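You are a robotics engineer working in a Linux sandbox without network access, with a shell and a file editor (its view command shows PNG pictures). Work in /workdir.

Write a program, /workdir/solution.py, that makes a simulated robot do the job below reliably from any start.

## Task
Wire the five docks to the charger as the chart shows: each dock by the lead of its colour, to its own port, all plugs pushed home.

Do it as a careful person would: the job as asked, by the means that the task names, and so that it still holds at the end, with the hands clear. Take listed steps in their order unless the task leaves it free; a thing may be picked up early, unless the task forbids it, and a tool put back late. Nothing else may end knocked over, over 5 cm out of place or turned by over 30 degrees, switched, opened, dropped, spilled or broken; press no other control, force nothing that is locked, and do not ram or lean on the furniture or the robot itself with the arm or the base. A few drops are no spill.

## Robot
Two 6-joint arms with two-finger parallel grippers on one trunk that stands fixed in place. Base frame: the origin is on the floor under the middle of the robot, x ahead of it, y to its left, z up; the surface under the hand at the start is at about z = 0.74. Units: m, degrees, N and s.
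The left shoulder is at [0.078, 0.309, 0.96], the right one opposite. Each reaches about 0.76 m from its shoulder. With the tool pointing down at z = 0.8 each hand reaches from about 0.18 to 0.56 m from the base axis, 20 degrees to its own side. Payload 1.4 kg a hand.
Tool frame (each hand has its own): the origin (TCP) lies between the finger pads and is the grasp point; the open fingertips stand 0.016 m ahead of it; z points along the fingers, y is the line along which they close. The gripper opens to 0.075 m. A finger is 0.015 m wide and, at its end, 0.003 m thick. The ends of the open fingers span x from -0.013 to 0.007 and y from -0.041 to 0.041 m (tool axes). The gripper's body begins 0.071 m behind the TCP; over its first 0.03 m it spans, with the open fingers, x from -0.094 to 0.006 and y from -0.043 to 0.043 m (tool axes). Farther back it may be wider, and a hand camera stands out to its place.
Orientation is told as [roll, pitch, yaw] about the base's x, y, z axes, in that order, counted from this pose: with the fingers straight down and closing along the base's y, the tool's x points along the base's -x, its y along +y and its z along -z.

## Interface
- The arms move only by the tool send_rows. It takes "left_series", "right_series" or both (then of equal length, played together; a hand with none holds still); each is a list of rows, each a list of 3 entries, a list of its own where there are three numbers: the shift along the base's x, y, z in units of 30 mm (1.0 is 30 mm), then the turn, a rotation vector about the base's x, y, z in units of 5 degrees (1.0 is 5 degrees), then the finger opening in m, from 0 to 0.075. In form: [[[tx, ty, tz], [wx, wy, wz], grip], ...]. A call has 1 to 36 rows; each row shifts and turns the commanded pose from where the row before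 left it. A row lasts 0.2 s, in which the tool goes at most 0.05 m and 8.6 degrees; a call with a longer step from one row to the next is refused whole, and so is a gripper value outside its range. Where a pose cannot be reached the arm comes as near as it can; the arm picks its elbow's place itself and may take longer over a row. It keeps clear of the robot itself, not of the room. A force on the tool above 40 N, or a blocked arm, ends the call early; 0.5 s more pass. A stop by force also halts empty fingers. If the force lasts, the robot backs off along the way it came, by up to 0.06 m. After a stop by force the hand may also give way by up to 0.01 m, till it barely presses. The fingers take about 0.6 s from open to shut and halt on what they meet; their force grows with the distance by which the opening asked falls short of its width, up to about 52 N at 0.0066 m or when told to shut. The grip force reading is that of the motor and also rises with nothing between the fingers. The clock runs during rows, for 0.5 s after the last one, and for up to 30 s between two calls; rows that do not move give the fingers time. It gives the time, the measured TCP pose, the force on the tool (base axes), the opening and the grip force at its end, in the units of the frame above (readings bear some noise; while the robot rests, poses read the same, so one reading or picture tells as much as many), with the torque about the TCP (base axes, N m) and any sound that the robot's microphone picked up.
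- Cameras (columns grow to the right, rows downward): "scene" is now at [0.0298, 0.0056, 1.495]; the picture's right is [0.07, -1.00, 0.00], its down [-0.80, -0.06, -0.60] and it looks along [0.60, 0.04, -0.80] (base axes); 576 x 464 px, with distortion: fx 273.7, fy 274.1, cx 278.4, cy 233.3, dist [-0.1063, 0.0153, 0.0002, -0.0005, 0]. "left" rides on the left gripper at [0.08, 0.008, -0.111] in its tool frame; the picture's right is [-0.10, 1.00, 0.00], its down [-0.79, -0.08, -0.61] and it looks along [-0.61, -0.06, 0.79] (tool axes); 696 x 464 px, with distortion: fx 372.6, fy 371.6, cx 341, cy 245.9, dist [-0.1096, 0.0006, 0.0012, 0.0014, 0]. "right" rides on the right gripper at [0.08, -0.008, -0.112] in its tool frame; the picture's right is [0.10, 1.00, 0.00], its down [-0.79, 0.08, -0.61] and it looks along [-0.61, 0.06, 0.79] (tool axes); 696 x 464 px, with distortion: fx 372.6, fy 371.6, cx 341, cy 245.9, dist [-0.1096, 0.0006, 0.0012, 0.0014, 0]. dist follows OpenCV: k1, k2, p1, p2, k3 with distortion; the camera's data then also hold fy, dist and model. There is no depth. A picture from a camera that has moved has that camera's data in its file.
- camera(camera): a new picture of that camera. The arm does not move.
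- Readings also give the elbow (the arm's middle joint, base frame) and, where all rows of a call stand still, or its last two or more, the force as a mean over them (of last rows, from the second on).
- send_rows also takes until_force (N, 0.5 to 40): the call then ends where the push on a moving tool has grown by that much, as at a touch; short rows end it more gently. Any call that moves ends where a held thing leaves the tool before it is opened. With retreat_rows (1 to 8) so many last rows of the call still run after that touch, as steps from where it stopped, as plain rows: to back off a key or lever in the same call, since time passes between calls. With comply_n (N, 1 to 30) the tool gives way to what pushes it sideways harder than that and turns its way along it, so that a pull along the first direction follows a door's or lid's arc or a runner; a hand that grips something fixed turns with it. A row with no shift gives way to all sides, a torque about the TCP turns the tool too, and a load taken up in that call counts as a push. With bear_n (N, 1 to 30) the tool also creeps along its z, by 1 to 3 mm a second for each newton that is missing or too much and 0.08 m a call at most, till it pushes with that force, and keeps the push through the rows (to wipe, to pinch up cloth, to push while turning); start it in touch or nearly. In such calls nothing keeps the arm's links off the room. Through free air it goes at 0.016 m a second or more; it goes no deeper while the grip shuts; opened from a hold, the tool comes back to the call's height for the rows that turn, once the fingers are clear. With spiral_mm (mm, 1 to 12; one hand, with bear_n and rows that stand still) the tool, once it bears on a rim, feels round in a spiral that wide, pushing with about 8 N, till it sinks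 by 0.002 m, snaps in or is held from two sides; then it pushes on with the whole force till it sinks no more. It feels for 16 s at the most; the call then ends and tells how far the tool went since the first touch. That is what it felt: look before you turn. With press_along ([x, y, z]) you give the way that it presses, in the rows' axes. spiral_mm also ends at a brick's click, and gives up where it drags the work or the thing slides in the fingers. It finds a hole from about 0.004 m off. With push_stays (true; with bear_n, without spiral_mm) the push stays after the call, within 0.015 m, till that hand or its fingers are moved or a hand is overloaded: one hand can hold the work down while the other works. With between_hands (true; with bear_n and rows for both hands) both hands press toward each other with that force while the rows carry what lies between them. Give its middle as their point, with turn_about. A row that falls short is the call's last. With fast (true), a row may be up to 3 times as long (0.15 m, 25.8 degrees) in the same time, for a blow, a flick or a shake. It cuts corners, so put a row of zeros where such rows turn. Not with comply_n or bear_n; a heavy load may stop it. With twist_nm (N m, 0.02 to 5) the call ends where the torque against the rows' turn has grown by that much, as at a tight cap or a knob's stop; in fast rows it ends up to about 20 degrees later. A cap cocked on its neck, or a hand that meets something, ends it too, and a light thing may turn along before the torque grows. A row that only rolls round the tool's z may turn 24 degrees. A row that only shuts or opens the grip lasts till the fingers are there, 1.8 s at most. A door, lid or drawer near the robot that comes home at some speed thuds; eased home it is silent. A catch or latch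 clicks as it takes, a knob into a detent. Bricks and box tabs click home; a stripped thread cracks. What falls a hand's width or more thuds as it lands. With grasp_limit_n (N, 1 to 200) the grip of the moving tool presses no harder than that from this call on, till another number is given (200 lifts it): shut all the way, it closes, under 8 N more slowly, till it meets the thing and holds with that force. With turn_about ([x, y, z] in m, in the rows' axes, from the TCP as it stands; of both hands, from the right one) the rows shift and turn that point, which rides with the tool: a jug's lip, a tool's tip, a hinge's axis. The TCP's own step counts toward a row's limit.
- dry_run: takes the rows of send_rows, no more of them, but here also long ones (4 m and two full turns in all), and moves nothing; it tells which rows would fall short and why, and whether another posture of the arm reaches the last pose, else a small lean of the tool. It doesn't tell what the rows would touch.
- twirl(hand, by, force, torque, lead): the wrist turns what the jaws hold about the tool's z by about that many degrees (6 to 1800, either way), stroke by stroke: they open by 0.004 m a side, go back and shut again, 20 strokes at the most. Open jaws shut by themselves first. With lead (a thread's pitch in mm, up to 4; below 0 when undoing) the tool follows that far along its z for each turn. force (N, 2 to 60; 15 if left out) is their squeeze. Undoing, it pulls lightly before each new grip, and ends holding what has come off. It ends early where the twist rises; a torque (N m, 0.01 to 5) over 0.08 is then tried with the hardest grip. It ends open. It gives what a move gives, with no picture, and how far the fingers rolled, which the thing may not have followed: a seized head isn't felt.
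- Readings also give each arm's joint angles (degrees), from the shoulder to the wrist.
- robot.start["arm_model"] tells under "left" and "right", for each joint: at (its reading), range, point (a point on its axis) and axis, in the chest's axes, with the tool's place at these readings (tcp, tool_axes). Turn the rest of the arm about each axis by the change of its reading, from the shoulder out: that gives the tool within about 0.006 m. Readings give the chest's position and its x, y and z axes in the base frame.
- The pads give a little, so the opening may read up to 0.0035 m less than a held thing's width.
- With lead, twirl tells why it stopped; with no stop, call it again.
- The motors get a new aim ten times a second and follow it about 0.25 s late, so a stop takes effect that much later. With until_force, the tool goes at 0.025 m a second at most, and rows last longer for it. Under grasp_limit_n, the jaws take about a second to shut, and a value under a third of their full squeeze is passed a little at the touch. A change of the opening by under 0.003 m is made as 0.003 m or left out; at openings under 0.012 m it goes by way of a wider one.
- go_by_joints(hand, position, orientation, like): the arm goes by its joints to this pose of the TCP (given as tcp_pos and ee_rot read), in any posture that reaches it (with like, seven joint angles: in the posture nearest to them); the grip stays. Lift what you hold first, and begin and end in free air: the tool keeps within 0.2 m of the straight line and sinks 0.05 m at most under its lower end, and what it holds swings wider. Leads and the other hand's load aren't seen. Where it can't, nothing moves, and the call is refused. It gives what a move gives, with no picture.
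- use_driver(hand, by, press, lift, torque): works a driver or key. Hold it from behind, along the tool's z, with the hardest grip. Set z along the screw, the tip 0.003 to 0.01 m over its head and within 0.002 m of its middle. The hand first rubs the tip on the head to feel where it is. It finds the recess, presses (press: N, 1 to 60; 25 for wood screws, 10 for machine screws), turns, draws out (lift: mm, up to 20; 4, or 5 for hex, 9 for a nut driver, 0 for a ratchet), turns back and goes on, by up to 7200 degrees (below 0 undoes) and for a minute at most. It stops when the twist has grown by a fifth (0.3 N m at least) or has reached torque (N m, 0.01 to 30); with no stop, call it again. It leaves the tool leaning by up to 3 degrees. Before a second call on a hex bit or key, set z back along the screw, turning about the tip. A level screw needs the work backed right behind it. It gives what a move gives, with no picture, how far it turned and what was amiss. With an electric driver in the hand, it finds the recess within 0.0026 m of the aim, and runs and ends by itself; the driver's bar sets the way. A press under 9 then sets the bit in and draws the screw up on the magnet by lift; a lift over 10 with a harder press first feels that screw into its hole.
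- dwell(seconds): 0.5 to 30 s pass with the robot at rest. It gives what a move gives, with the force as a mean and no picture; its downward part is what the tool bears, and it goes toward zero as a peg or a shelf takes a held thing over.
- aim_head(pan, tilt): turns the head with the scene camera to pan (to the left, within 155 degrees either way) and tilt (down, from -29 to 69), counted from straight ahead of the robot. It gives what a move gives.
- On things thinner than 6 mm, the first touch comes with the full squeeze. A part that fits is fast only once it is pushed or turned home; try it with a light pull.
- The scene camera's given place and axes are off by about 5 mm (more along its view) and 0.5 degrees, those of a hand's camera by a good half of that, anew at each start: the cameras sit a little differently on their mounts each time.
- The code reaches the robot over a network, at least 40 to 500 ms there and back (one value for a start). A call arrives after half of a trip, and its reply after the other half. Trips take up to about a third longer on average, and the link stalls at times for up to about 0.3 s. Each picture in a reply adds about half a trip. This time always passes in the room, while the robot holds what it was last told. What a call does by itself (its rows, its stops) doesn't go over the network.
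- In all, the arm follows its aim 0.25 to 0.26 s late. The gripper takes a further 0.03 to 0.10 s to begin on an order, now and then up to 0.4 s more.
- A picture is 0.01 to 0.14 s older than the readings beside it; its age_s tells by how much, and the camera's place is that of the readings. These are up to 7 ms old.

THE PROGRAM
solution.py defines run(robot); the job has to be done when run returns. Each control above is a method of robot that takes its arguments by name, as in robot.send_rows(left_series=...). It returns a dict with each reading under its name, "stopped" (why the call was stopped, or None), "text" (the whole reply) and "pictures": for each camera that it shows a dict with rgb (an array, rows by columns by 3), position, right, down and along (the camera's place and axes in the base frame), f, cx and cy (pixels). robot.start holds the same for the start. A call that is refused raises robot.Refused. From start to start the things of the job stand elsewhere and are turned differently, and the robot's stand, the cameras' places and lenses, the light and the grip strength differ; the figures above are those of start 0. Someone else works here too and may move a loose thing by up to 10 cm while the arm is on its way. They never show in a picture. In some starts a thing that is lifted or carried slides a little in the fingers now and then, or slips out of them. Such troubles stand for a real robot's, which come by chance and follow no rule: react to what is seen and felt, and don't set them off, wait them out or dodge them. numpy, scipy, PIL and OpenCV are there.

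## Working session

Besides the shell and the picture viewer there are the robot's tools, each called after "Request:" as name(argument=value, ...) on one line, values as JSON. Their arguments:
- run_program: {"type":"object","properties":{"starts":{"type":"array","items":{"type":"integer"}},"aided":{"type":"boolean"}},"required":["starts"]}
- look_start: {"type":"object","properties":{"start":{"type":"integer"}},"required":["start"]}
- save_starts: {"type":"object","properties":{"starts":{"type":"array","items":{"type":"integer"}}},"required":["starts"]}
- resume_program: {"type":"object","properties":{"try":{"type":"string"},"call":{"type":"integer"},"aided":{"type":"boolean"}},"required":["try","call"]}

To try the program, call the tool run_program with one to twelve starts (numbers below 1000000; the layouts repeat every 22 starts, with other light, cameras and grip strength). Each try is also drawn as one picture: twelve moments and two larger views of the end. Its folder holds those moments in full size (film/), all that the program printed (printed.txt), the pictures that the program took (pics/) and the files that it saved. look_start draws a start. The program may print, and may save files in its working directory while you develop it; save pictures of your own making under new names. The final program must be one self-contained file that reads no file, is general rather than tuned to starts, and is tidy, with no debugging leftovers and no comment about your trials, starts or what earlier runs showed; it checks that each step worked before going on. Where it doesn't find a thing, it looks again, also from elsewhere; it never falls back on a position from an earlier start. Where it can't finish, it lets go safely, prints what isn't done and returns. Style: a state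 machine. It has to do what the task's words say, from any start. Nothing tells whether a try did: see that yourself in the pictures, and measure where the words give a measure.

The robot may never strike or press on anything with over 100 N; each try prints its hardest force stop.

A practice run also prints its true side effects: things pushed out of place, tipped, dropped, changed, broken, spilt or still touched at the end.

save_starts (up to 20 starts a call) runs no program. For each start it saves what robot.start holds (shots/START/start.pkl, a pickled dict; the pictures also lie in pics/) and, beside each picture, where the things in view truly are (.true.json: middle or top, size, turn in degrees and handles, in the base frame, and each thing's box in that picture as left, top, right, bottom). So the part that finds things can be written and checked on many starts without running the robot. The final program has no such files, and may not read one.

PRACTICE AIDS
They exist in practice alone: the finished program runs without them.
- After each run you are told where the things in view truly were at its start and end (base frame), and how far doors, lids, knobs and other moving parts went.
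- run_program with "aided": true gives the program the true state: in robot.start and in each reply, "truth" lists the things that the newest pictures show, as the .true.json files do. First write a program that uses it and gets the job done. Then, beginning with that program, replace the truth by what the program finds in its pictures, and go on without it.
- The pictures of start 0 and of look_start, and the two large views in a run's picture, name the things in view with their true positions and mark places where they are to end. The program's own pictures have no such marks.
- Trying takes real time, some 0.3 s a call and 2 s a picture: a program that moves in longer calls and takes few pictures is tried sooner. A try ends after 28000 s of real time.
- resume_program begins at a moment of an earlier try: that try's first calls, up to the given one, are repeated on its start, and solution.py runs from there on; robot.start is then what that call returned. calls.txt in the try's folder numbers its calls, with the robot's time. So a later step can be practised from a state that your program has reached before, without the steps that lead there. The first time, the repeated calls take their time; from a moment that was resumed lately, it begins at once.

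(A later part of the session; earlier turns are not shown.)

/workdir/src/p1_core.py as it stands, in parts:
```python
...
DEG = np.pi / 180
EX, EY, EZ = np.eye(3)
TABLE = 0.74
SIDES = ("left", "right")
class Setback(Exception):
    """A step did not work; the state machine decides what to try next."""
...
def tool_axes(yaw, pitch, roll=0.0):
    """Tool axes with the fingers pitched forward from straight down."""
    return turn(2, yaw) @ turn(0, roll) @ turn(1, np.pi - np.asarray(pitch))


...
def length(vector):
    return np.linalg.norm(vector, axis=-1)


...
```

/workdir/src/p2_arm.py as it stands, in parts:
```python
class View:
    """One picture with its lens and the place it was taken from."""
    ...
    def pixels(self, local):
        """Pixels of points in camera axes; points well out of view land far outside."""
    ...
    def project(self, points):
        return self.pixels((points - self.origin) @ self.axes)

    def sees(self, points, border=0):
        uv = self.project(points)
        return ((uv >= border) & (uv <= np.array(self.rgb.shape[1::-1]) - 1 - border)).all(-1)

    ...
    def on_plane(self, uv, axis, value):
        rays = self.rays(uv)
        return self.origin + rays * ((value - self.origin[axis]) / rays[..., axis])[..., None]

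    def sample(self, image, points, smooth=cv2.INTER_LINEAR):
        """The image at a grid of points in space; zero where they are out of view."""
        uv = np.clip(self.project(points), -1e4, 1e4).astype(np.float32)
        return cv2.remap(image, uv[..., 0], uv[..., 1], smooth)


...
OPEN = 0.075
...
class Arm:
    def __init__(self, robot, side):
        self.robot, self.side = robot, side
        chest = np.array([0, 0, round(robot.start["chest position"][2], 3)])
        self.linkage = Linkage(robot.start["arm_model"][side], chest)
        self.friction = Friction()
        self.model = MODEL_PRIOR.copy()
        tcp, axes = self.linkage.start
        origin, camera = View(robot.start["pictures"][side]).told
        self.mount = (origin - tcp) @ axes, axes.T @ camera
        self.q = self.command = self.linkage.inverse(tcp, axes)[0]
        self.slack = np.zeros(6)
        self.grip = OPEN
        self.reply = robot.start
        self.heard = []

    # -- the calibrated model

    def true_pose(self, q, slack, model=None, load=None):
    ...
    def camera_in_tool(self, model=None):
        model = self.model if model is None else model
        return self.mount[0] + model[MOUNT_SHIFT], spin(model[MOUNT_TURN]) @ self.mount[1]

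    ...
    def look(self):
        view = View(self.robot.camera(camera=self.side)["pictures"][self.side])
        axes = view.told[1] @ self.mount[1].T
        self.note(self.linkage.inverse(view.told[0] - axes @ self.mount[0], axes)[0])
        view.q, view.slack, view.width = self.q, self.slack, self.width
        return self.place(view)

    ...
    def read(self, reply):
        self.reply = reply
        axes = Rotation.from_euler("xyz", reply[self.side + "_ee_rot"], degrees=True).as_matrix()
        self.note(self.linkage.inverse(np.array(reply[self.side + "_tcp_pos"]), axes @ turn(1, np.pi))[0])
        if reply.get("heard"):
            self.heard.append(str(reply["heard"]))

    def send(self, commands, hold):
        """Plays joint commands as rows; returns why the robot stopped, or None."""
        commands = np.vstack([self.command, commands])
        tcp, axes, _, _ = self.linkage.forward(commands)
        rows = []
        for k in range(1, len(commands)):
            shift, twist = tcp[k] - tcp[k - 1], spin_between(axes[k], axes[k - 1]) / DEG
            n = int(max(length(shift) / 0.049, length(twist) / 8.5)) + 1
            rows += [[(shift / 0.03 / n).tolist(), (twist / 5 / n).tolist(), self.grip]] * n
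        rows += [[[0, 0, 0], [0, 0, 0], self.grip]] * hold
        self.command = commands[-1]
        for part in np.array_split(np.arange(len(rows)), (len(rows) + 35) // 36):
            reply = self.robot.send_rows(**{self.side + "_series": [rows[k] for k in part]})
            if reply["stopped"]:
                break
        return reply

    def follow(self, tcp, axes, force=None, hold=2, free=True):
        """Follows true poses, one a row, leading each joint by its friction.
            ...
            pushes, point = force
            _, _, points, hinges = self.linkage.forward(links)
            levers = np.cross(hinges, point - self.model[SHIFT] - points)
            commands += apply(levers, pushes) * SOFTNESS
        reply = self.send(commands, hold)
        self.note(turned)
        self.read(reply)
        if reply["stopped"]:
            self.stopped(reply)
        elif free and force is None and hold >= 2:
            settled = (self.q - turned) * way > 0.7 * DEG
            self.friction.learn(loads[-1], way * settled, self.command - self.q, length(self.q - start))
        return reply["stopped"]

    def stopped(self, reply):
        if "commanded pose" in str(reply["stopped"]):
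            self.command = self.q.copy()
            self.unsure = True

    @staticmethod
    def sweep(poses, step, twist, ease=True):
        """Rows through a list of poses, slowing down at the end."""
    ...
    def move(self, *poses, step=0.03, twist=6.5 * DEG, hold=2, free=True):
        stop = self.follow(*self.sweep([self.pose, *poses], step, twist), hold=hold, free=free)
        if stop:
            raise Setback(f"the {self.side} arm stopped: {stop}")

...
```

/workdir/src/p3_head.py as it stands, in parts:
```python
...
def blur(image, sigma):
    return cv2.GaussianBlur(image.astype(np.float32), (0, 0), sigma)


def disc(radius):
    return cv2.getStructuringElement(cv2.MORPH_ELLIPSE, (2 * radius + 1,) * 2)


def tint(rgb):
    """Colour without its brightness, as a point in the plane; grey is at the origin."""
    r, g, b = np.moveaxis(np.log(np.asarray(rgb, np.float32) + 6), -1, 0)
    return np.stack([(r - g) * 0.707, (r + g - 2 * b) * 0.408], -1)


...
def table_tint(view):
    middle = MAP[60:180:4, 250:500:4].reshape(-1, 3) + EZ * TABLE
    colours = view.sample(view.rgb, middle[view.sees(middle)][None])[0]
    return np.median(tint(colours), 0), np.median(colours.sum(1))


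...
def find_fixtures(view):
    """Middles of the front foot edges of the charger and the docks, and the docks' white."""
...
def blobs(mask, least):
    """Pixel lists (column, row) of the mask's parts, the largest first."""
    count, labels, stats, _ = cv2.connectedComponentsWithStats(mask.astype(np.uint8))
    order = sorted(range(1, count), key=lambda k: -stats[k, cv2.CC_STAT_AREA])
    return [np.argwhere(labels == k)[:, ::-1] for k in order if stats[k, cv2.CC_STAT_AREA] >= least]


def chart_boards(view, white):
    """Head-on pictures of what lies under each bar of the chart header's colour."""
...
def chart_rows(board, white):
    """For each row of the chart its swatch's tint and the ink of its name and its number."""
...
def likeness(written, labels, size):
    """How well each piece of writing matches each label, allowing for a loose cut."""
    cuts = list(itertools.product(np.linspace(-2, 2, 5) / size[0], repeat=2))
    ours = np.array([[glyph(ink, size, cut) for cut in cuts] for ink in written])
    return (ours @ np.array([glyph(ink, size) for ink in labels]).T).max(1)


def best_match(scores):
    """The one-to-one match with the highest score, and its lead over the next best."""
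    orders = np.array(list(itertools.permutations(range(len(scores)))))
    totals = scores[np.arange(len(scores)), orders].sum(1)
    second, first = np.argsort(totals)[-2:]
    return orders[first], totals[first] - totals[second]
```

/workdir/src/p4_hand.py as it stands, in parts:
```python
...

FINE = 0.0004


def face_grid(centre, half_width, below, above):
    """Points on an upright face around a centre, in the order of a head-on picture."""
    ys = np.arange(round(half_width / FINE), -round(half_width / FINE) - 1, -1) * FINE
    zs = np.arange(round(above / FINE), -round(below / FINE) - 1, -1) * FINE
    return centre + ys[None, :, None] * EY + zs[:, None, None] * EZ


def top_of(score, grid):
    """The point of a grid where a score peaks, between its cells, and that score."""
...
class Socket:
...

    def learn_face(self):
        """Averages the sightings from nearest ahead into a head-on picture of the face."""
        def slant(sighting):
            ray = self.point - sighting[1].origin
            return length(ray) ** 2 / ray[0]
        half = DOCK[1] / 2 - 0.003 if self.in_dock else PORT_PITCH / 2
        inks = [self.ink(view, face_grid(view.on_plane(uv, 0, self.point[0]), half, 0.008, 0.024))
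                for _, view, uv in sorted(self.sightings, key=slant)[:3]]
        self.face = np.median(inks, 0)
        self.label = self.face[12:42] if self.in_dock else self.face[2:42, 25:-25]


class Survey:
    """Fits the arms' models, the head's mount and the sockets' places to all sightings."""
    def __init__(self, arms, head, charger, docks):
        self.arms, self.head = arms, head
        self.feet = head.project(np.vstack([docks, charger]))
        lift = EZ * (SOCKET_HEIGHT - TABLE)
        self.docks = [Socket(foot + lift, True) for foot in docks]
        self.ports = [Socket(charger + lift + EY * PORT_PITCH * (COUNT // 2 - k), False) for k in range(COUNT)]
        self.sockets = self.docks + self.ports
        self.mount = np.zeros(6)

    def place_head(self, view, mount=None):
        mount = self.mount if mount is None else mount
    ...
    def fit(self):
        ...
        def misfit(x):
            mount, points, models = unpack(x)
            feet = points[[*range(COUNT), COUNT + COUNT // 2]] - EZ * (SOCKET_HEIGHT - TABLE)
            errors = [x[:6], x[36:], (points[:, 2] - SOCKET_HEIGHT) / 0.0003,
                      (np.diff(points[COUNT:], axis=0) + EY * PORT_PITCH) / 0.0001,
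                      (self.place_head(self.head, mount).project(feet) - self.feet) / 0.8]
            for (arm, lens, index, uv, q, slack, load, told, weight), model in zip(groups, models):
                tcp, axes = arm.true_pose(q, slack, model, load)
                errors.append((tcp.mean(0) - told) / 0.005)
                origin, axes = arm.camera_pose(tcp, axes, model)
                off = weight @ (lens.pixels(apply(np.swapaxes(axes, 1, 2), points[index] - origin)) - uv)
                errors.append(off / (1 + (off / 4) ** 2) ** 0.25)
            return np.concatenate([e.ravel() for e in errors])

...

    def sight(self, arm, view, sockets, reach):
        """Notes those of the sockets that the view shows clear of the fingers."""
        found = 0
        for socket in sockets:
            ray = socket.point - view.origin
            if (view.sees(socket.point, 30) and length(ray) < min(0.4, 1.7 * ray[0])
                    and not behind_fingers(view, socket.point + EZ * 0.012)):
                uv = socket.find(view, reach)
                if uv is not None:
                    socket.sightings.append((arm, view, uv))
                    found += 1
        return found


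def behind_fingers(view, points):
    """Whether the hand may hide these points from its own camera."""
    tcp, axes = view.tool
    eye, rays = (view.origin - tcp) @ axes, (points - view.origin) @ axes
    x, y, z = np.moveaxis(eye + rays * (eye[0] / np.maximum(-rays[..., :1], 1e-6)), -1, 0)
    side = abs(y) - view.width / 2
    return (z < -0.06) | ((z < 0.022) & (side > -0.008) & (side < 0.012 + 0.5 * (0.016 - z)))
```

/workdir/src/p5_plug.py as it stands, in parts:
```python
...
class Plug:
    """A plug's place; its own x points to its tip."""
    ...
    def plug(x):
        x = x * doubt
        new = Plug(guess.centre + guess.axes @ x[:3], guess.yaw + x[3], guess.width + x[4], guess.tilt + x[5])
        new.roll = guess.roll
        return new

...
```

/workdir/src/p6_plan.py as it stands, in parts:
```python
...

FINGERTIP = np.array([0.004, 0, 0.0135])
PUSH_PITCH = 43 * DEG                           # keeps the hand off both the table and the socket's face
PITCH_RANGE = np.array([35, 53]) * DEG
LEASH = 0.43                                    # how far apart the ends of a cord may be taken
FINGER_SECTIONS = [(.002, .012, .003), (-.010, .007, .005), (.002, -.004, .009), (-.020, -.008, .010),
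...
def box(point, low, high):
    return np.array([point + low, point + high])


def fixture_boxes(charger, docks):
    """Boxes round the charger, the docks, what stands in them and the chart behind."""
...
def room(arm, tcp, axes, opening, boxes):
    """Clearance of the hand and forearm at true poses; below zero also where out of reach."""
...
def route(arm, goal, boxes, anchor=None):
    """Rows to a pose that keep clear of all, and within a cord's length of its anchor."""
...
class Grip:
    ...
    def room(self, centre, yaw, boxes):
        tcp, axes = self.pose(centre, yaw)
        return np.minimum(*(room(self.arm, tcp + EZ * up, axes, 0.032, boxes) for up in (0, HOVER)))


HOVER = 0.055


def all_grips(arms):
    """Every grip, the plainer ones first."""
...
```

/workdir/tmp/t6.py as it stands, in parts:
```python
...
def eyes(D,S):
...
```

View /workdir/tmp/a.png

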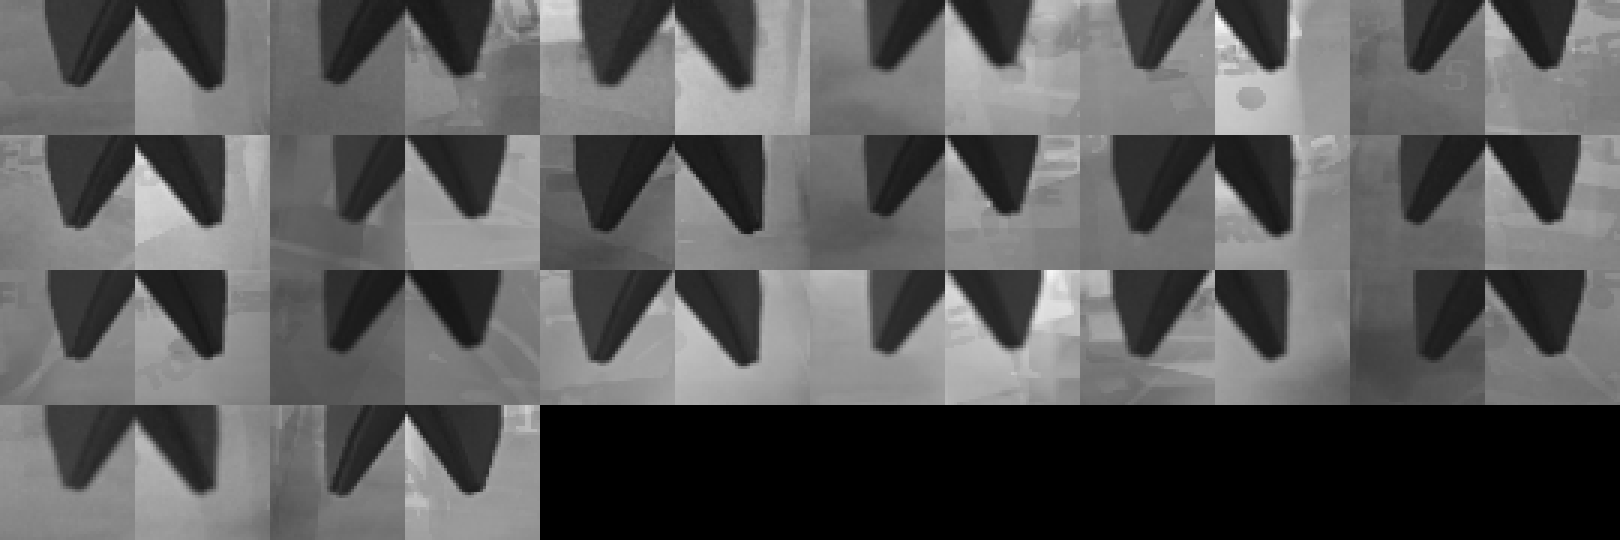

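```bash
cd /workdir && python3 - <<'E'
s=open('src/p6_plan.py').read()
s=s.replace("FINGERTIP = np.array([0.004, 0, 0.0135])\n","")
s=s.replace("\n\nHOVER = 0.055\n","\n").replace("LEASH = 0.43 ","HOVER = 0.055\nLEASH = 0.43 ")
open('src/p6_plan.py','w').write(s)

s=open('src/p4_hand.py').read()
s=s.replace("FINE = 0.0004\n","FINE = 0.0004\nFINGERTIP = np.array([0.0052, 0, 0.0156])\nOPEN_TIPS = FINGERTIP + np.outer([-1, 1], EY) * (OPEN / 2 + 0.0019)\n")
s=s.replace("""                errors.append(off / (1 + (off / 4) ** 2) ** 0.25)
""","""                if arm in self.tips:
                    origin, axes = arm.camera_in_tool(model)
                    off = np.vstack([off, lens.pixels((OPEN_TIPS - origin) @ axes) - self.tips[arm]])
                errors.append(off / (1 + (off / 4) ** 2) ** 0.25)
""")
s=s.replace("""        self.mount = np.zeros(6)

""","""        self.mount, self.tips = np.zeros(6), {}

""")
s=s.replace('''    def sight(self, arm''','''    def find_fingertips(self, arm, views):
        """Notes where the open fingers end: they alone are dark in all the views."""
        grey = np.percentile([view.rgb.mean(-1) for view in views], 85, axis=0)
        tips = []
        for corner in views[0].project(views[0].tool[0] + OPEN_TIPS @ views[0].tool[1].T).astype(int) - 22:
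            patch = grey[corner[1]:corner[1] + 45, corner[0]:corner[0] + 45]
            for finger in blobs(patch < np.percentile(patch, [5, 80]).mean(), 100)[:1]:
                end = finger[:, 1].min()
                if end > 0 and finger[:, 1].max() == 44:
                    tips.append(corner + [finger[finger[:, 1] <= end + 2, 0].mean(), end])
        if len(tips) == 2:
            self.tips[arm] = np.array(tips)

    def sight(self, arm''')
s=s.replace('''        def slant(sighting):
            ray = self.point - sighting[1].origin
            return length(ray) ** 2 / ray[0]
        half = DOCK[1] / 2 - 0.003 if self.in_dock else PORT_PITCH / 2
        inks = [self.ink(view, face_grid(view.on_plane(uv, 0, self.point[0]), half, 0.008, 0.024))
                for _, view, uv in sorted(self.sightings, key=slant)[:3]]
        self.face = np.median(inks, 0)
''','''        def slant(sighting):
            ray = self.point - sighting[1].origin
            return length(ray) ** 2 / ray[0]
        inks = [self.ink(view, self.face_points(view.on_plane(uv, 0, self.point[0])))
                for _, view, uv in sorted(self.sightings, key=slant)[:3]]
        self.face = np.median(inks, 0)
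''')
s=s.replace('''    def learn_face(self):''','''    def face_points(self, centre, rim=0.0):
        half = DOCK[1] / 2 - 0.003 if self.in_dock else PORT_PITCH / 2
        return face_grid(centre, half + rim, 0.008 + rim, 0.024 + rim)

    def learn_face(self):''')
s=s.replace('''            if (view.sees(socket.point, 30) and length(ray) < min(0.4, 1.7 * ray[0])
                    and not behind_fingers(view, socket.point + EZ * 0.012)):
''','''            face = socket.face_points(socket.point)[::10, ::10]
            if (view.sees(face, 5).all() and length(ray) < min(0.36, 1.7 * ray[0])
                    and not behind_fingers(view, face).any()):
''')
s=s.replace('''def behind_fingers(view, points):
    """Whether the hand may hide these points from its own camera."""''','''def face_shift(view, sockets, hidden):
    """How far the faces round some sockets show from where the arm's model has them."""
    rim, total, strength = 0.008, 0, 0
    n = round(rim / FINE)
    for socket in sockets:
        grid = socket.face_points(socket.point, rim)
        clear = (view.sample(hidden, grid) < 0.1) & view.sees(grid, 2) & ~behind_fingers(view, grid, 0.002)
        clear = cv2.erode(clear.astype(np.uint8), disc(3)).astype(np.float32)
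        ink, face = socket.ink(view, grid) * clear, socket.face.astype(np.float32)
        face = face - blur(face, 8)
        total = total + cv2.matchTemplate(ink, face, cv2.TM_CCORR)
        strength = strength + np.array([(ink[n:-n, n:-n] ** 2).sum(), ((face * clear[n:-n, n:-n]) ** 2).sum()])
    return top_of(total / (np.sqrt(strength.prod()) + 1e-6), -face_grid(np.zeros(3), rim, rim, rim) * -1)


def behind_fingers(view, points, margin=0.004):
    """Whether the hand may hide these points from its own camera."""''')
s=s.replace("(z < 0.022) & (side > -0.008) & (side < 0.012 + 0.5 * (0.016 - z))","(z < 0.016 + margin) & (side > -margin) & (side < margin + 0.004 + 0.4 * (0.016 - z))")
s=s.replace("-face_grid(np.zeros(3), rim, rim, rim) * -1","face_grid(np.zeros(3), rim, rim, rim)")
open('src/p4_hand.py','w').write(s)

s=open('src/p2_arm.py').read()
s=s.replace('''        self.heard = []

    # -- the calibrated''','''        self.heard = []
        self.adrift = False

    # -- the calibrated''')
s=s.replace('''            if reply["stopped"]:
                break
        return reply
''','''            self.adrift |= bool(reply["stopped"]) or "out of reach" in reply["text"]
            if reply.get("heard"):
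                self.heard.append(str(reply["heard"]))
            if reply["stopped"]:
                break
        return reply
''')
s=s.replace('''        if reply.get("heard"):
            self.heard.append(str(reply["heard"]))

    def send''','''
    def send''')
s=s.replace('''            self.stopped(reply)
        elif free and force is None and hold >= 2:''','''            self.command = self.q.copy()
        elif free and force is None and hold >= 2 and not self.adrift:''')
s=s.replace('''    def stopped(self, reply):
        if "commanded pose" in str(reply["stopped"]):
            self.command = self.q.copy()
            self.unsure = True
''','''    def settle(self):
        """In free air after a stop: makes the robot's command known again."""
        if self.adrift:
            reply, q = self.reply, self.q
            self.read(self.robot.go_by_joints(
                hand=self.side, position=list(reply[self.side + "_tcp_pos"]),
                orientation=list(reply[self.side + "_ee_rot"]), like=list(reply[self.side + "_joint angles"])))
            self.command, self.adrift = q, False
''')
s=s.replace('''        stop = self.follow(*self.sweep([self.pose, *poses], step, twist), hold=hold, free=free)
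        if stop:
''','''        self.travel(*self.sweep([self.pose, *poses], step, twist), hold=hold, free=free)

    def travel(self, tcp, axes, **options):
        stop = self.follow(tcp, axes, **options)
        if stop:
''')
s=s.replace('''        if reply["stopped"]:
            self.stopped(reply)''','''        if reply["stopped"]:
            self.command = self.q.copy()''')
open('src/p2_arm.py','w').write(s)
E
cat > src/p7_job.py <<'E'


# ----------------------------------------------------------------------------
# The job as a state machine: each state does one step, checks it and names the next.
# ----------------------------------------------------------------------------

HEAD_POSES = [(0, 54), (18, 50), (-18, 50), (8, 44), (-8, 58)]
SURVEY_POSES = [(0, 28, 0, 0.24), (24, 36, -13, 0.21), (-24, 36, 13, 0.21), (0, 42, 0, 0.19)]
STAGES = np.stack(np.meshgrid(np.arange(0.27, 0.62, 0.015), np.arange(-0.66, 0.661, 0.03), [LYING],
                              indexing="ij"), -1)
HEADINGS = np.arange(-180, 180, 15) * DEG
MOST_TRIES = 9


class End:
    """One end of a lead and the socket it belongs in."""

    def __init__(self, lead, kind, socket, name):
        self.lead, self.kind, self.socket, self.name = lead, kind, socket, name
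        self.other = self.plug = None
        self.seated, self.tries, self.tows = False, 0, 0

    @property
    def home(self):
        return Plug(self.socket.point - EX * BODY / 2, 0, WIDTH[self.kind])

    @property
    def place(self):
        return self.home.centre if self.seated or self.plug is None else self.plug.centre


class Wiring:
    def __init__(self, robot):
        self.robot = robot
        self.arms = [Arm(robot, side) for side in SIDES]
        self.fixtures, self.ends, self.reach = [], [], {}
        self.arm = self.end = self.held = self.head_pose = None
        self.looks = self.setbacks = 0

    def run(self):
        state = self.find_layout
        while state:
            try:
                state = state()
            except (Setback, self.robot.Refused) as trouble:
                print(f"{state.__name__}: {trouble}")
                self.setbacks += 1
                state = self.recover if self.setbacks < 60 else self.report

    # -- helpers

    def obstacles(self, arm):
        others = [box(other.pose[0], [-0.14, -0.09, -0.02], [0.11, 0.09, 0.3]) for other in self.arms if other is not arm]
        plugs = [box(end.socket.point, [-0.04, -0.009, -0.006], [0, 0.009, 0.006]) for end in self.ends if end.seated]
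        return self.fixtures + others + plugs

    def go(self, arm, pose):
        anchor = self.end.other.place if self.held is not None and self.end.other.seated else None
        arm.travel(*route(arm, pose, self.obstacles(arm), anchor))
        arm.settle()

    def park(self, arms):
        for arm in arms:
            place = np.array([0.22, 0.5 * np.sign(arm.linkage.base[1]), 1.0])
            if length(arm.pose[0] - place) > 0.02:
                self.go(arm, (place, tool_axes(0, 0)))

    def head_view(self, number):
        pan, tilt = pose = HEAD_POSES[number % len(HEAD_POSES)]
        if pose != self.head_pose:
            self.robot.aim_head(pan=pan, tilt=tilt)
            self.head_pose = pose
        return View(self.robot.camera(camera="scene")["pictures"]["scene"])

    def look_at(self, arm, point, yaw, pitch, roll, distance):
        """A hand's view with a point below the fingertips, or None if there is no room for it."""
        origin, camera = arm.camera_in_tool()
        target = origin + distance * camera @ [0, -np.sin(17 * DEG), np.cos(17 * DEG)]
        for share, lower in itertools.product((1, 0.6, 0.3), (0, 8, 16, 24)):
            axes = tool_axes(yaw * share * DEG, (pitch - lower) * DEG, roll * DEG)
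            pose = point - axes @ target, axes
            if room(arm, *pose, arm.grip, self.obstacles(arm)) > 0.026:
                self.go(arm, pose)
                return arm.look()
        return None

    def cover(self, view, lead):
        return self.eyes[view.arm].cover(view, lead)

    # -- states: finding things

    def find_layout(self):
        self.park(self.arms)
        self.looks += 1
        head = self.head_view(self.looks - 1)
        charger, docks, self.white = find_fixtures(head)
        self.fixtures = fixture_boxes(charger, docks)
        self.survey = Survey(self.arms, head, charger, docks)
        return self.measure_sockets

    def measure_sockets(self):
        survey, views = self.survey, {arm: [] for arm in self.arms}
        for arm in self.arms:
            docks = sorted(survey.docks, key=lambda dock: abs(dock.point[1] - arm.linkage.base[1]))
            docks = [dock for dock in docks if dock is docks[0] or dock.point[1] * arm.linkage.base[1] > 0]
            for target in docks + [survey.ports[COUNT // 2]]:
                for pose in SURVEY_POSES:
                    view = self.look_at(arm, target.point, *pose)
                    if view is None:
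                        continue
                    group = [target] if target.in_dock else survey.ports
                    reach = 0.015 if not target.in_dock else 0.025 if len(views[arm]) > 1 else 0.042
                    if survey.sight(arm, view, group, reach):
                        views[arm].append(view)
                        survey.fit()
                        survey.sight(arm, view, [s for s in survey.docks if s not in group], 0.008)
            if len(views[arm]) < 4:
                raise Setback(f"the {arm.side} hand sees too few sockets")
            survey.find_fingertips(arm, views[arm])
            self.park([arm])
        survey.fit()
        if min(len(socket.sightings) for socket in survey.sockets) < 2:
            raise Setback("a socket was not found")
        for socket in survey.sockets:
            socket.learn_face()
        feet = np.array([socket.point for socket in survey.sockets]) - EZ * (SOCKET_HEIGHT - TABLE)
        self.fixtures = fixture_boxes(feet[COUNT + COUNT // 2], feet[:COUNT])
        self.survey_views = views
        return self.read_chart

    def read_chart(self):
        survey, names, numbers, tints = self.survey, [], [], []
        for number in range(len(HEAD_POSES)):
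            head = self.head_view(number)
            rows = next(filter(None, (chart_rows(board, self.white) for board in chart_boards(head, self.white))), None)
            if rows is None:
                continue
            tints.append([row[0] for row in rows])
            names.append(likeness([row[1] for row in rows], [dock.label for dock in survey.docks], (110, 16)))
            numbers.append(likeness([row[2] for row in rows], [port.label for port in survey.ports], (16, 22)))
            (docks, sure_name), (ports, sure_number) = best_match(np.mean(names, 0)), best_match(np.mean(numbers, 0))
            if min(sure_name, sure_number) > 0.25 / len(names):
                break
        else:
            raise Setback("the chart cannot be read")
        colours = np.mean(tints, 0)
        self.eyes = {"head": Eye(self.white, table_tint(survey.head)[0], colours)}
        for arm, views in self.survey_views.items():
            faces = [view.sample(view.rgb, face_grid(dock.point - EZ * 0.008, 0.02, 0.008, 0))
                     for dock in survey.docks for owner, view, _ in dock.sightings if owner is arm]
            self.eyes[arm] = Eye(np.median(tint(faces), (0, 1, 2)), np.median([table_tint(v)[0] for v in views], 0), colours)
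        for lead, (dock, port) in enumerate(zip(docks, ports)):
            name = colour_name(colours[lead])
            print(f"chart: the {name} lead joins dock {dock + 1} and port {port + 1}, from the left")
            flat = End(lead, "flat", survey.ports[port], f"the {name} lead's charger plug")
            small = End(lead, "small", survey.docks[dock], f"the {name} lead's dock plug")
            flat.other, small.other = small, flat
            self.ends += [flat, small]
        self.looks = 0
        return self.choose
E
grep -n "PALETTE\|COLOURS" src/*.py
```

```text
src/p3_head.py:14:PALETTE = {"red": (130, 36, 30), "pink": (120, 70, 88), "yellow": (158, 130, 25),
src/p3_head.py:16:COLOURS = list(PALETTE)
```

```bash
cd /workdir && ls && wc -l src/*.py && cat src/p1_core.py src/p2_arm.py
```

```text
dev
pics
runs
shots
solution.py
src
start0
tmp
  152 src/p1_core.py
  237 src/p2_arm.py
  183 src/p3_head.py
  195 src/p4_hand.py
  172 src/p5_plug.py
  128 src/p6_plan.py
  160 src/p7_job.py
 1227 total
import itertools

import cv2
import numpy as np
from scipy import ndimage
from scipy.optimize import least_squares, linear_sum_assignment
from scipy.spatial.transform import Rotation

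# ----------------------------------------------------------------------------
# Geometry. Lengths in metres, angles in radians, z up, x into the sockets.
# ----------------------------------------------------------------------------

DEG = np.pi / 180
EX, EY, EZ = np.eye(3)
TABLE = 0.74
SIDES = ("left", "right")


class Setback(Exception):
    """A step did not work; the state machine decides what to try next."""


def turn(axis, angle):
    """Rotation matrices about the x, y or z axis (0, 1, 2)."""
    angle = np.asarray(angle, float)
    i, j = (axis + 1) % 3, (axis + 2) % 3
    m = np.zeros(angle.shape + (3, 3))
    m[..., axis, axis] = 1
    m[..., i, i] = m[..., j, j] = np.cos(angle)
    m[..., j, i] = np.sin(angle)
    m[..., i, j] = -m[..., j, i]
    return m


def tool_axes(yaw, pitch, roll=0.0):
    """Tool axes with the fingers pitched forward from straight down."""
    return turn(2, yaw) @ turn(0, roll) @ turn(1, np.pi - np.asarray(pitch))


def spin(vector):
    return Rotation.from_rotvec(vector).as_matrix()


def spin_between(new, old):
    return Rotation.from_matrix(new @ np.swapaxes(old, -1, -2)).as_rotvec()


def apply(axes, vector):
    return (axes @ np.asarray(vector, float)[..., None])[..., 0]


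def wrap(angle):
    return (angle + np.pi) % (2 * np.pi) - np.pi


def length(vector):
    return np.linalg.norm(vector, axis=-1)


class Linkage:
    """Kinematics of one arm: a base turn, three parallel joints and a wrist."""

    def __init__(self, model, chest):
        used = [0, 1, 3, 4, 5, 6]
        points = np.array(model["point"])[used] + chest
        tcp = np.array(model["tcp"]) + chest
        self.start = tcp, Rotation.from_matrix(np.transpose(model["tool_axes"])).as_matrix()
        fingers = self.start[1][:, 2]
        wrist = points[5] + fingers * ((points[4] - points[5]) @ fingers)
        self.base = np.r_[points[0, :2], points[1, 2]]
        chain = np.vstack([points[1:4], wrist]) - self.base
        self.shoulder = length(chain[0])
        self.links = length(np.diff(chain, axis=0))
        self.tool = (tcp - wrist) @ self.start[1]
        self.limits = np.tile([-np.pi, np.pi], (6, 1))
        q = self.inverse(*self.start)[0]
        sense = np.sign((self.forward(q)[3] * np.array(model["axis"])[used]).sum(1))
        room = (np.array(model["range"]) - np.array(model["at"])[:, None])[used] * DEG
        self.limits = np.sort(q[:, None] + sense[:, None] * room, 1)

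    def forward(self, q):
        """TCP, tool axes, and the joints' points and axes."""
        slopes = np.cumsum(q[..., 1:4], -1)
        yaw = turn(2, q[..., 0])
        out, across = yaw[..., 0], yaw[..., 1]
        points = [self.base + 0 * out, self.base + self.shoulder * out]
        for k, link in enumerate(self.links):
            slope = slopes[..., k, None]
            points.append(points[-1] + link * (np.sin(slope) * out + np.cos(slope) * EZ))
        wrist = yaw @ turn(1, slopes[..., 2])
        axes = wrist @ turn(0, q[..., 4] - np.pi / 2) @ turn(2, q[..., 5])
        hinges = [EZ + 0 * out, across, across, across, wrist[..., 0], axes[..., 2]]
        return (points[-1] + axes @ self.tool, axes,
                np.stack(points + points[-1:], -2), np.stack(hinges, -2))

    def inverse(self, tcp, axes):
        """Joint angles and their margin to the limits (below zero: out of reach)."""
        wrist = tcp - axes @ self.tool - self.base
        q1 = np.arctan2(wrist[..., 1], wrist[..., 0])
        m = turn(2, -q1) @ axes
        slope = np.arctan2(m[..., 0, 2], m[..., 2, 2]) % (2 * np.pi)
        upper, fore, hand = self.links
        r = length(wrist[..., :2]) - self.shoulder - hand * np.sin(slope)
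        z = wrist[..., 2] - hand * np.cos(slope)
        cosine = (r * r + z * z - upper ** 2 - fore ** 2) / (2 * upper * fore)
        q3 = np.arccos(np.clip(cosine, -1, 1))
        q2 = np.arctan2(r, z) - np.arctan2(fore * np.sin(q3), upper + fore * np.cos(q3))
        q5 = np.pi / 2 - np.arcsin(np.clip(m[..., 1, 2], -1, 1))
        q6 = np.arctan2(m[..., 1, 0], m[..., 1, 1])
        q = np.stack(np.broadcast_arrays(q1, q2, q3, slope - q2 - q3, q5, q6), -1)
        margin = np.minimum(q - self.limits[:, 0], self.limits[:, 1] - q).min(-1)
        return q, np.minimum(margin, q3 - 15 * DEG)

    def weight_torque(self, q):
        """Rough torque of the arm's own weight at each joint."""
        _, axes, points, hinges = self.forward(q)
        centres = np.concatenate([(points[..., 1:4, :] + points[..., 2:5, :]) / 2,
                                  points[..., 5:, :] + axes[..., None, :, 2] * 0.035,
                                  points[..., 5:, :] + axes[..., None, :, 2] * 0.095], -2)
        weights = -9.81 * np.array([1.5, 1.0, 0.45, 0.4, 0.7]) * np.triu(np.ones((6, 5)), -1)
        levers = weights @ centres - weights.sum(1)[:, None] * points
        return (np.cross(levers, EZ) * hinges).sum(-1)


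class Friction:
    """Learns how far each soft joint trails its command, by direction and load."""

    PRIOR = DEG * np.array([[0, 0, .35, 0], [.3, -.05, .3, .105], [-.1, 0, .25, .11],
                            [.3, -.5, .45, .35], [0, -.7, .6, .35], [0, 0, .55, 0]])
    DOUBT = DEG * np.array([[.08, 0, .08, 0], [.3, .04, .15, .02], [.3, .05, .15, .02],
                            [.5, .5, .15, .15], [.15, .5, .12, .15], [.1, 0, .12, 0]])

    def __init__(self):
        self.terms = self.PRIOR.copy()
        self.doubt = np.array([np.diag(d ** 2) for d in self.DOUBT])

    @staticmethod
    def features(load, way):
        return np.stack(np.broadcast_arrays(1.0, load, way, way * abs(load)), -1)

    def lag(self, load, way):
        return (self.features(load, way) * self.terms).sum(-1)

    def learn(self, load, way, lag, travel):
        drift = (0.03 * DEG) ** 2 * (1 + min(travel / (3 * DEG), 12))
        for j in np.nonzero(way)[0]:
            f = self.features(load[j], way[j])
            self.doubt[j] += np.diag([drift, 0, drift / 3, 0])
            spread = self.doubt[j] @ f
            gain = spread / (f @ spread + (0.1 * DEG) ** 2)
            self.terms[j] += gain * np.clip(lag[j] - f @ self.terms[j], -0.8 * DEG, 0.8 * DEG)
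            self.doubt[j] -= np.outer(gain, spread)


class View:
    """One picture with its lens and the place it was taken from."""

    def __init__(self, picture):
        self.rgb = np.asarray(picture["rgb"])
        self.lens = np.array([[picture["f"], 0, picture["cx"]],
                              [0, picture.get("fy", picture["f"]), picture["cy"]], [0, 0, 1.0]])
        self.dist = np.array(picture.get("dist", np.zeros(5)), float)
        axes = np.transpose([picture["right"], picture["down"], picture["along"]])
        self.told = np.array(picture["position"], float), Rotation.from_matrix(axes).as_matrix()
        self.origin, self.axes = self.told

    def pixels(self, local):
        """Pixels of points in camera axes; points well out of view land far outside."""
        depth = np.maximum(local[..., 2], 1e-4)
        x, y = local[..., 0] / depth, local[..., 1] / depth
        r = np.minimum(x * x + y * y, 2.5)
        k1, k2, p1, p2, k3 = self.dist
        gain = 1 + r * (k1 + r * (k2 + r * k3))
        x0, y0 = np.clip(x, -2, 2), np.clip(y, -2, 2)
        bent = np.stack([x * gain + 2 * p1 * x0 * y0 + p2 * (r + 2 * x0 * x0),
                         y * gain + 2 * p2 * x0 * y0 + p1 * (r + 2 * y0 * y0)], -1)
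        return bent * np.diag(self.lens)[:2] + self.lens[:2, 2]

    def project(self, points):
        return self.pixels((points - self.origin) @ self.axes)

    def sees(self, points, border=0):
        uv = self.project(points)
        return ((uv >= border) & (uv <= np.array(self.rgb.shape[1::-1]) - 1 - border)).all(-1)

    def rays(self, uv):
        uv = np.asarray(uv, float)
        flat = cv2.undistortPointsIter(uv.reshape(-1, 1, 2), self.lens, self.dist, None, None,
                                       (cv2.TERM_CRITERIA_COUNT, 25, 0)).reshape(uv.shape)
        return np.concatenate([flat, np.ones(uv.shape[:-1] + (1,))], -1) @ self.axes.T

    def on_plane(self, uv, axis, value):
        rays = self.rays(uv)
        return self.origin + rays * ((value - self.origin[axis]) / rays[..., axis])[..., None]

    def sample(self, image, points, smooth=cv2.INTER_LINEAR):
        """The image at a grid of points in space; zero where they are out of view."""
        uv = np.clip(self.project(points), -1e4, 1e4).astype(np.float32)
        return cv2.remap(image, uv[..., 0], uv[..., 1], smooth)


# ----------------------------------------------------------------------------
# One arm: where its hand truly is, and how to move it in spite of soft joints.
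# ----------------------------------------------------------------------------

OPEN = 0.075
OFFSET, SHIFT, MOUNT_TURN, MOUNT_SHIFT, PLAY, SAG = (
    slice(0, 6), slice(6, 9), slice(9, 12), slice(12, 15), slice(15, 21), slice(21, 27))
MODEL_PRIOR = np.r_[np.zeros(15), DEG * np.array([.22, .06, .03, 0, .1, 0]),
                    0, .0015, .002, .006, .002, 0]
MODEL_DOUBT = np.r_[DEG * np.array([1, 1.5, 1.5, 4, 4, 4]), [.03] * 3, [.5 * DEG] * 3, [.003] * 3,
                    DEG * np.array([.08, .05, .04, .04, .08, .04]),
                    1e-5, .0007, .001, .002, .002, 1e-5]
SOFTNESS = np.array([.0135, .014, .015, .107, .105, .1])    # radians per newton metre
PLAY_WIDTH = 0.2 * DEG


class Arm:
    def __init__(self, robot, side):
        self.robot, self.side = robot, side
        chest = np.array([0, 0, round(robot.start["chest position"][2], 3)])
        self.linkage = Linkage(robot.start["arm_model"][side], chest)
        self.friction = Friction()
        self.model = MODEL_PRIOR.copy()
        tcp, axes = self.linkage.start
        origin, camera = View(robot.start["pictures"][side]).told
        self.mount = (origin - tcp) @ axes, axes.T @ camera
        self.q = self.command = self.linkage.inverse(tcp, axes)[0]
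        self.slack = np.zeros(6)
        self.grip = OPEN
        self.reply = robot.start
        self.heard = []
        self.adrift = False

    # -- the calibrated model

    def true_pose(self, q, slack, model=None, load=None):
        model = self.model if model is None else model
        load = self.linkage.weight_torque(q) if load is None else load
        tcp, axes, _, _ = self.linkage.forward(
            q + model[OFFSET] - model[PLAY] * slack + model[SAG] * load)
        return tcp + model[SHIFT], axes

    def camera_in_tool(self, model=None):
        model = self.model if model is None else model
        return self.mount[0] + model[MOUNT_SHIFT], spin(model[MOUNT_TURN]) @ self.mount[1]

    def camera_pose(self, tcp, axes, model=None):
        origin, camera = self.camera_in_tool(model)
        return tcp + axes @ origin, axes @ camera

    def joints_for(self, tcp, axes):
        """Motor angles (play left aside) for a true pose, and their margin."""
        q, margin = self.linkage.inverse(tcp - self.model[SHIFT], axes)
        motors = q - self.model[OFFSET] - self.model[SAG] * self.linkage.weight_torque(q)
        limits = self.linkage.limits
        return motors, np.minimum(margin, np.minimum(motors - limits[:, 0], limits[:, 1] - motors).min(-1))

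    @property
    def pose(self):
        return self.true_pose(self.q, self.slack)

    @property
    def width(self):
        return self.reply[self.side + "_width"]

    def look(self):
        view = View(self.robot.camera(camera=self.side)["pictures"][self.side])
        axes = view.told[1] @ self.mount[1].T
        self.note(self.linkage.inverse(view.told[0] - axes @ self.mount[0], axes)[0])
        view.q, view.slack, view.width = self.q, self.slack, self.width
        return self.place(view)

    def place(self, view):
        view.tool = self.true_pose(view.q, view.slack)
        view.origin, view.axes = self.camera_pose(*view.tool)
        return view

    # -- moving

    def note(self, q):
        self.slack = np.clip(self.slack + (q - self.q) / PLAY_WIDTH, -1, 1)
        self.q = q

    def read(self, reply):
        self.reply = reply
        axes = Rotation.from_euler("xyz", reply[self.side + "_ee_rot"], degrees=True).as_matrix()
        self.note(self.linkage.inverse(np.array(reply[self.side + "_tcp_pos"]), axes @ turn(1, np.pi))[0])

    def send(self, commands, hold):
        """Plays joint commands as rows; returns why the robot stopped, or None."""
        commands = np.vstack([self.command, commands])
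        tcp, axes, _, _ = self.linkage.forward(commands)
        rows = []
        for k in range(1, len(commands)):
            shift, twist = tcp[k] - tcp[k - 1], spin_between(axes[k], axes[k - 1]) / DEG
            n = int(max(length(shift) / 0.049, length(twist) / 8.5)) + 1
            rows += [[(shift / 0.03 / n).tolist(), (twist / 5 / n).tolist(), self.grip]] * n
        rows += [[[0, 0, 0], [0, 0, 0], self.grip]] * hold
        self.command = commands[-1]
        for part in np.array_split(np.arange(len(rows)), (len(rows) + 35) // 36):
            reply = self.robot.send_rows(**{self.side + "_series": [rows[k] for k in part]})
            self.adrift |= bool(reply["stopped"]) or "out of reach" in reply["text"]
            if reply.get("heard"):
                self.heard.append(str(reply["heard"]))
            if reply["stopped"]:
                break
        return reply

    def follow(self, tcp, axes, force=None, hold=2, free=True):
        """Follows true poses, one a row, leading each joint by its friction.

        force: one push per row (newtons, base axes) and the point where it acts.
        """
        links, margin = self.joints_for(tcp, axes)
        if margin.min() < 0.5 * DEG:
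            raise Setback("a pose is out of reach")
        loads = self.linkage.weight_torque(links)
        play = self.model[PLAY]
        start = self.q
        target, link = self.q.copy(), self.q - play * self.slack
        middle = self.friction.lag(loads[0], 0)
        lead = np.clip((self.command - self.q - middle) / (self.friction.lag(loads[0], 1) - middle), -.6, .6)
        way, turned, commands = np.zeros(6), self.q.copy(), []
        for wanted, load in zip(links, loads):
            moves = abs(wanted - link) > np.where(np.sign(wanted - link) == way, 0, 0.08 * DEG)
            new_way = np.where(moves, np.sign(wanted - link), way)
            turned = np.where(new_way != way, target, turned)
            link = np.where(moves, wanted, link)
            target = np.where(moves, wanted + play * new_way, target)
            way = new_way
            commands.append(target + self.friction.lag(load, np.where(way != 0, way, lead * 0.5)))
        commands = np.array(commands)
        if force is not None:
            pushes, point = force
            _, _, points, hinges = self.linkage.forward(links)
            levers = np.cross(hinges, point - self.model[SHIFT] - points)
            commands += apply(levers, pushes) * SOFTNESS
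        reply = self.send(commands, hold)
        self.note(turned)
        self.read(reply)
        if reply["stopped"]:
            self.command = self.q.copy()
        elif free and force is None and hold >= 2 and not self.adrift:
            settled = (self.q - turned) * way > 0.7 * DEG
            self.friction.learn(loads[-1], way * settled, self.command - self.q, length(self.q - start))
        return reply["stopped"]

    def settle(self):
        """In free air after a stop: makes the robot's command known again."""
        if self.adrift:
            reply, q = self.reply, self.q
            self.read(self.robot.go_by_joints(
                hand=self.side, position=list(reply[self.side + "_tcp_pos"]),
                orientation=list(reply[self.side + "_ee_rot"]), like=list(reply[self.side + "_joint angles"])))
            self.command, self.adrift = q, False

    @staticmethod
    def sweep(poses, step, twist, ease=True):
        """Rows through a list of poses, slowing down at the end."""
        legs = [(a, b[0] - a[0], spin_between(b[1], a[1])) for a, b in zip(poses, poses[1:])]
        spans = np.array([max(length(d) / step, length(w) / twist, 1e-6) for _, d, w in legs])
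        total = spans.sum()
        tail = [gap for gap in (0.85, 0.3, 0.08) if gap < total * 0.8] if ease else []
        run = total - (tail[0] if tail else 0)
        marks = np.r_[np.linspace(0, run, int(np.ceil(run)) + 1)[1:], total - np.array(tail[1:] + [0] * bool(tail))]
        tcp, axes = [], []
        for mark in marks:
            k = min(np.searchsorted(np.cumsum(spans), mark - 1e-9), len(legs) - 1)
            (p, a), d, w = legs[k]
            part = (mark - spans[:k].sum()) / spans[k]
            tcp.append(p + d * part)
            axes.append(spin(w * part) @ a)
        return np.array(tcp), np.array(axes)

    def move(self, *poses, step=0.03, twist=6.5 * DEG, hold=2, free=True):
        self.travel(*self.sweep([self.pose, *poses], step, twist), hold=hold, free=free)

    def travel(self, tcp, axes, **options):
        stop = self.follow(tcp, axes, **options)
        if stop:
            raise Setback(f"the {self.side} arm stopped: {stop}")

    def set_grip(self, opening, rows=3):
        self.grip = float(np.clip(opening, 0, OPEN))
        reply = self.send(np.empty((0, 6)), rows)
        self.read(reply)
        if reply["stopped"]:
            self.command = self.q.copy()
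```

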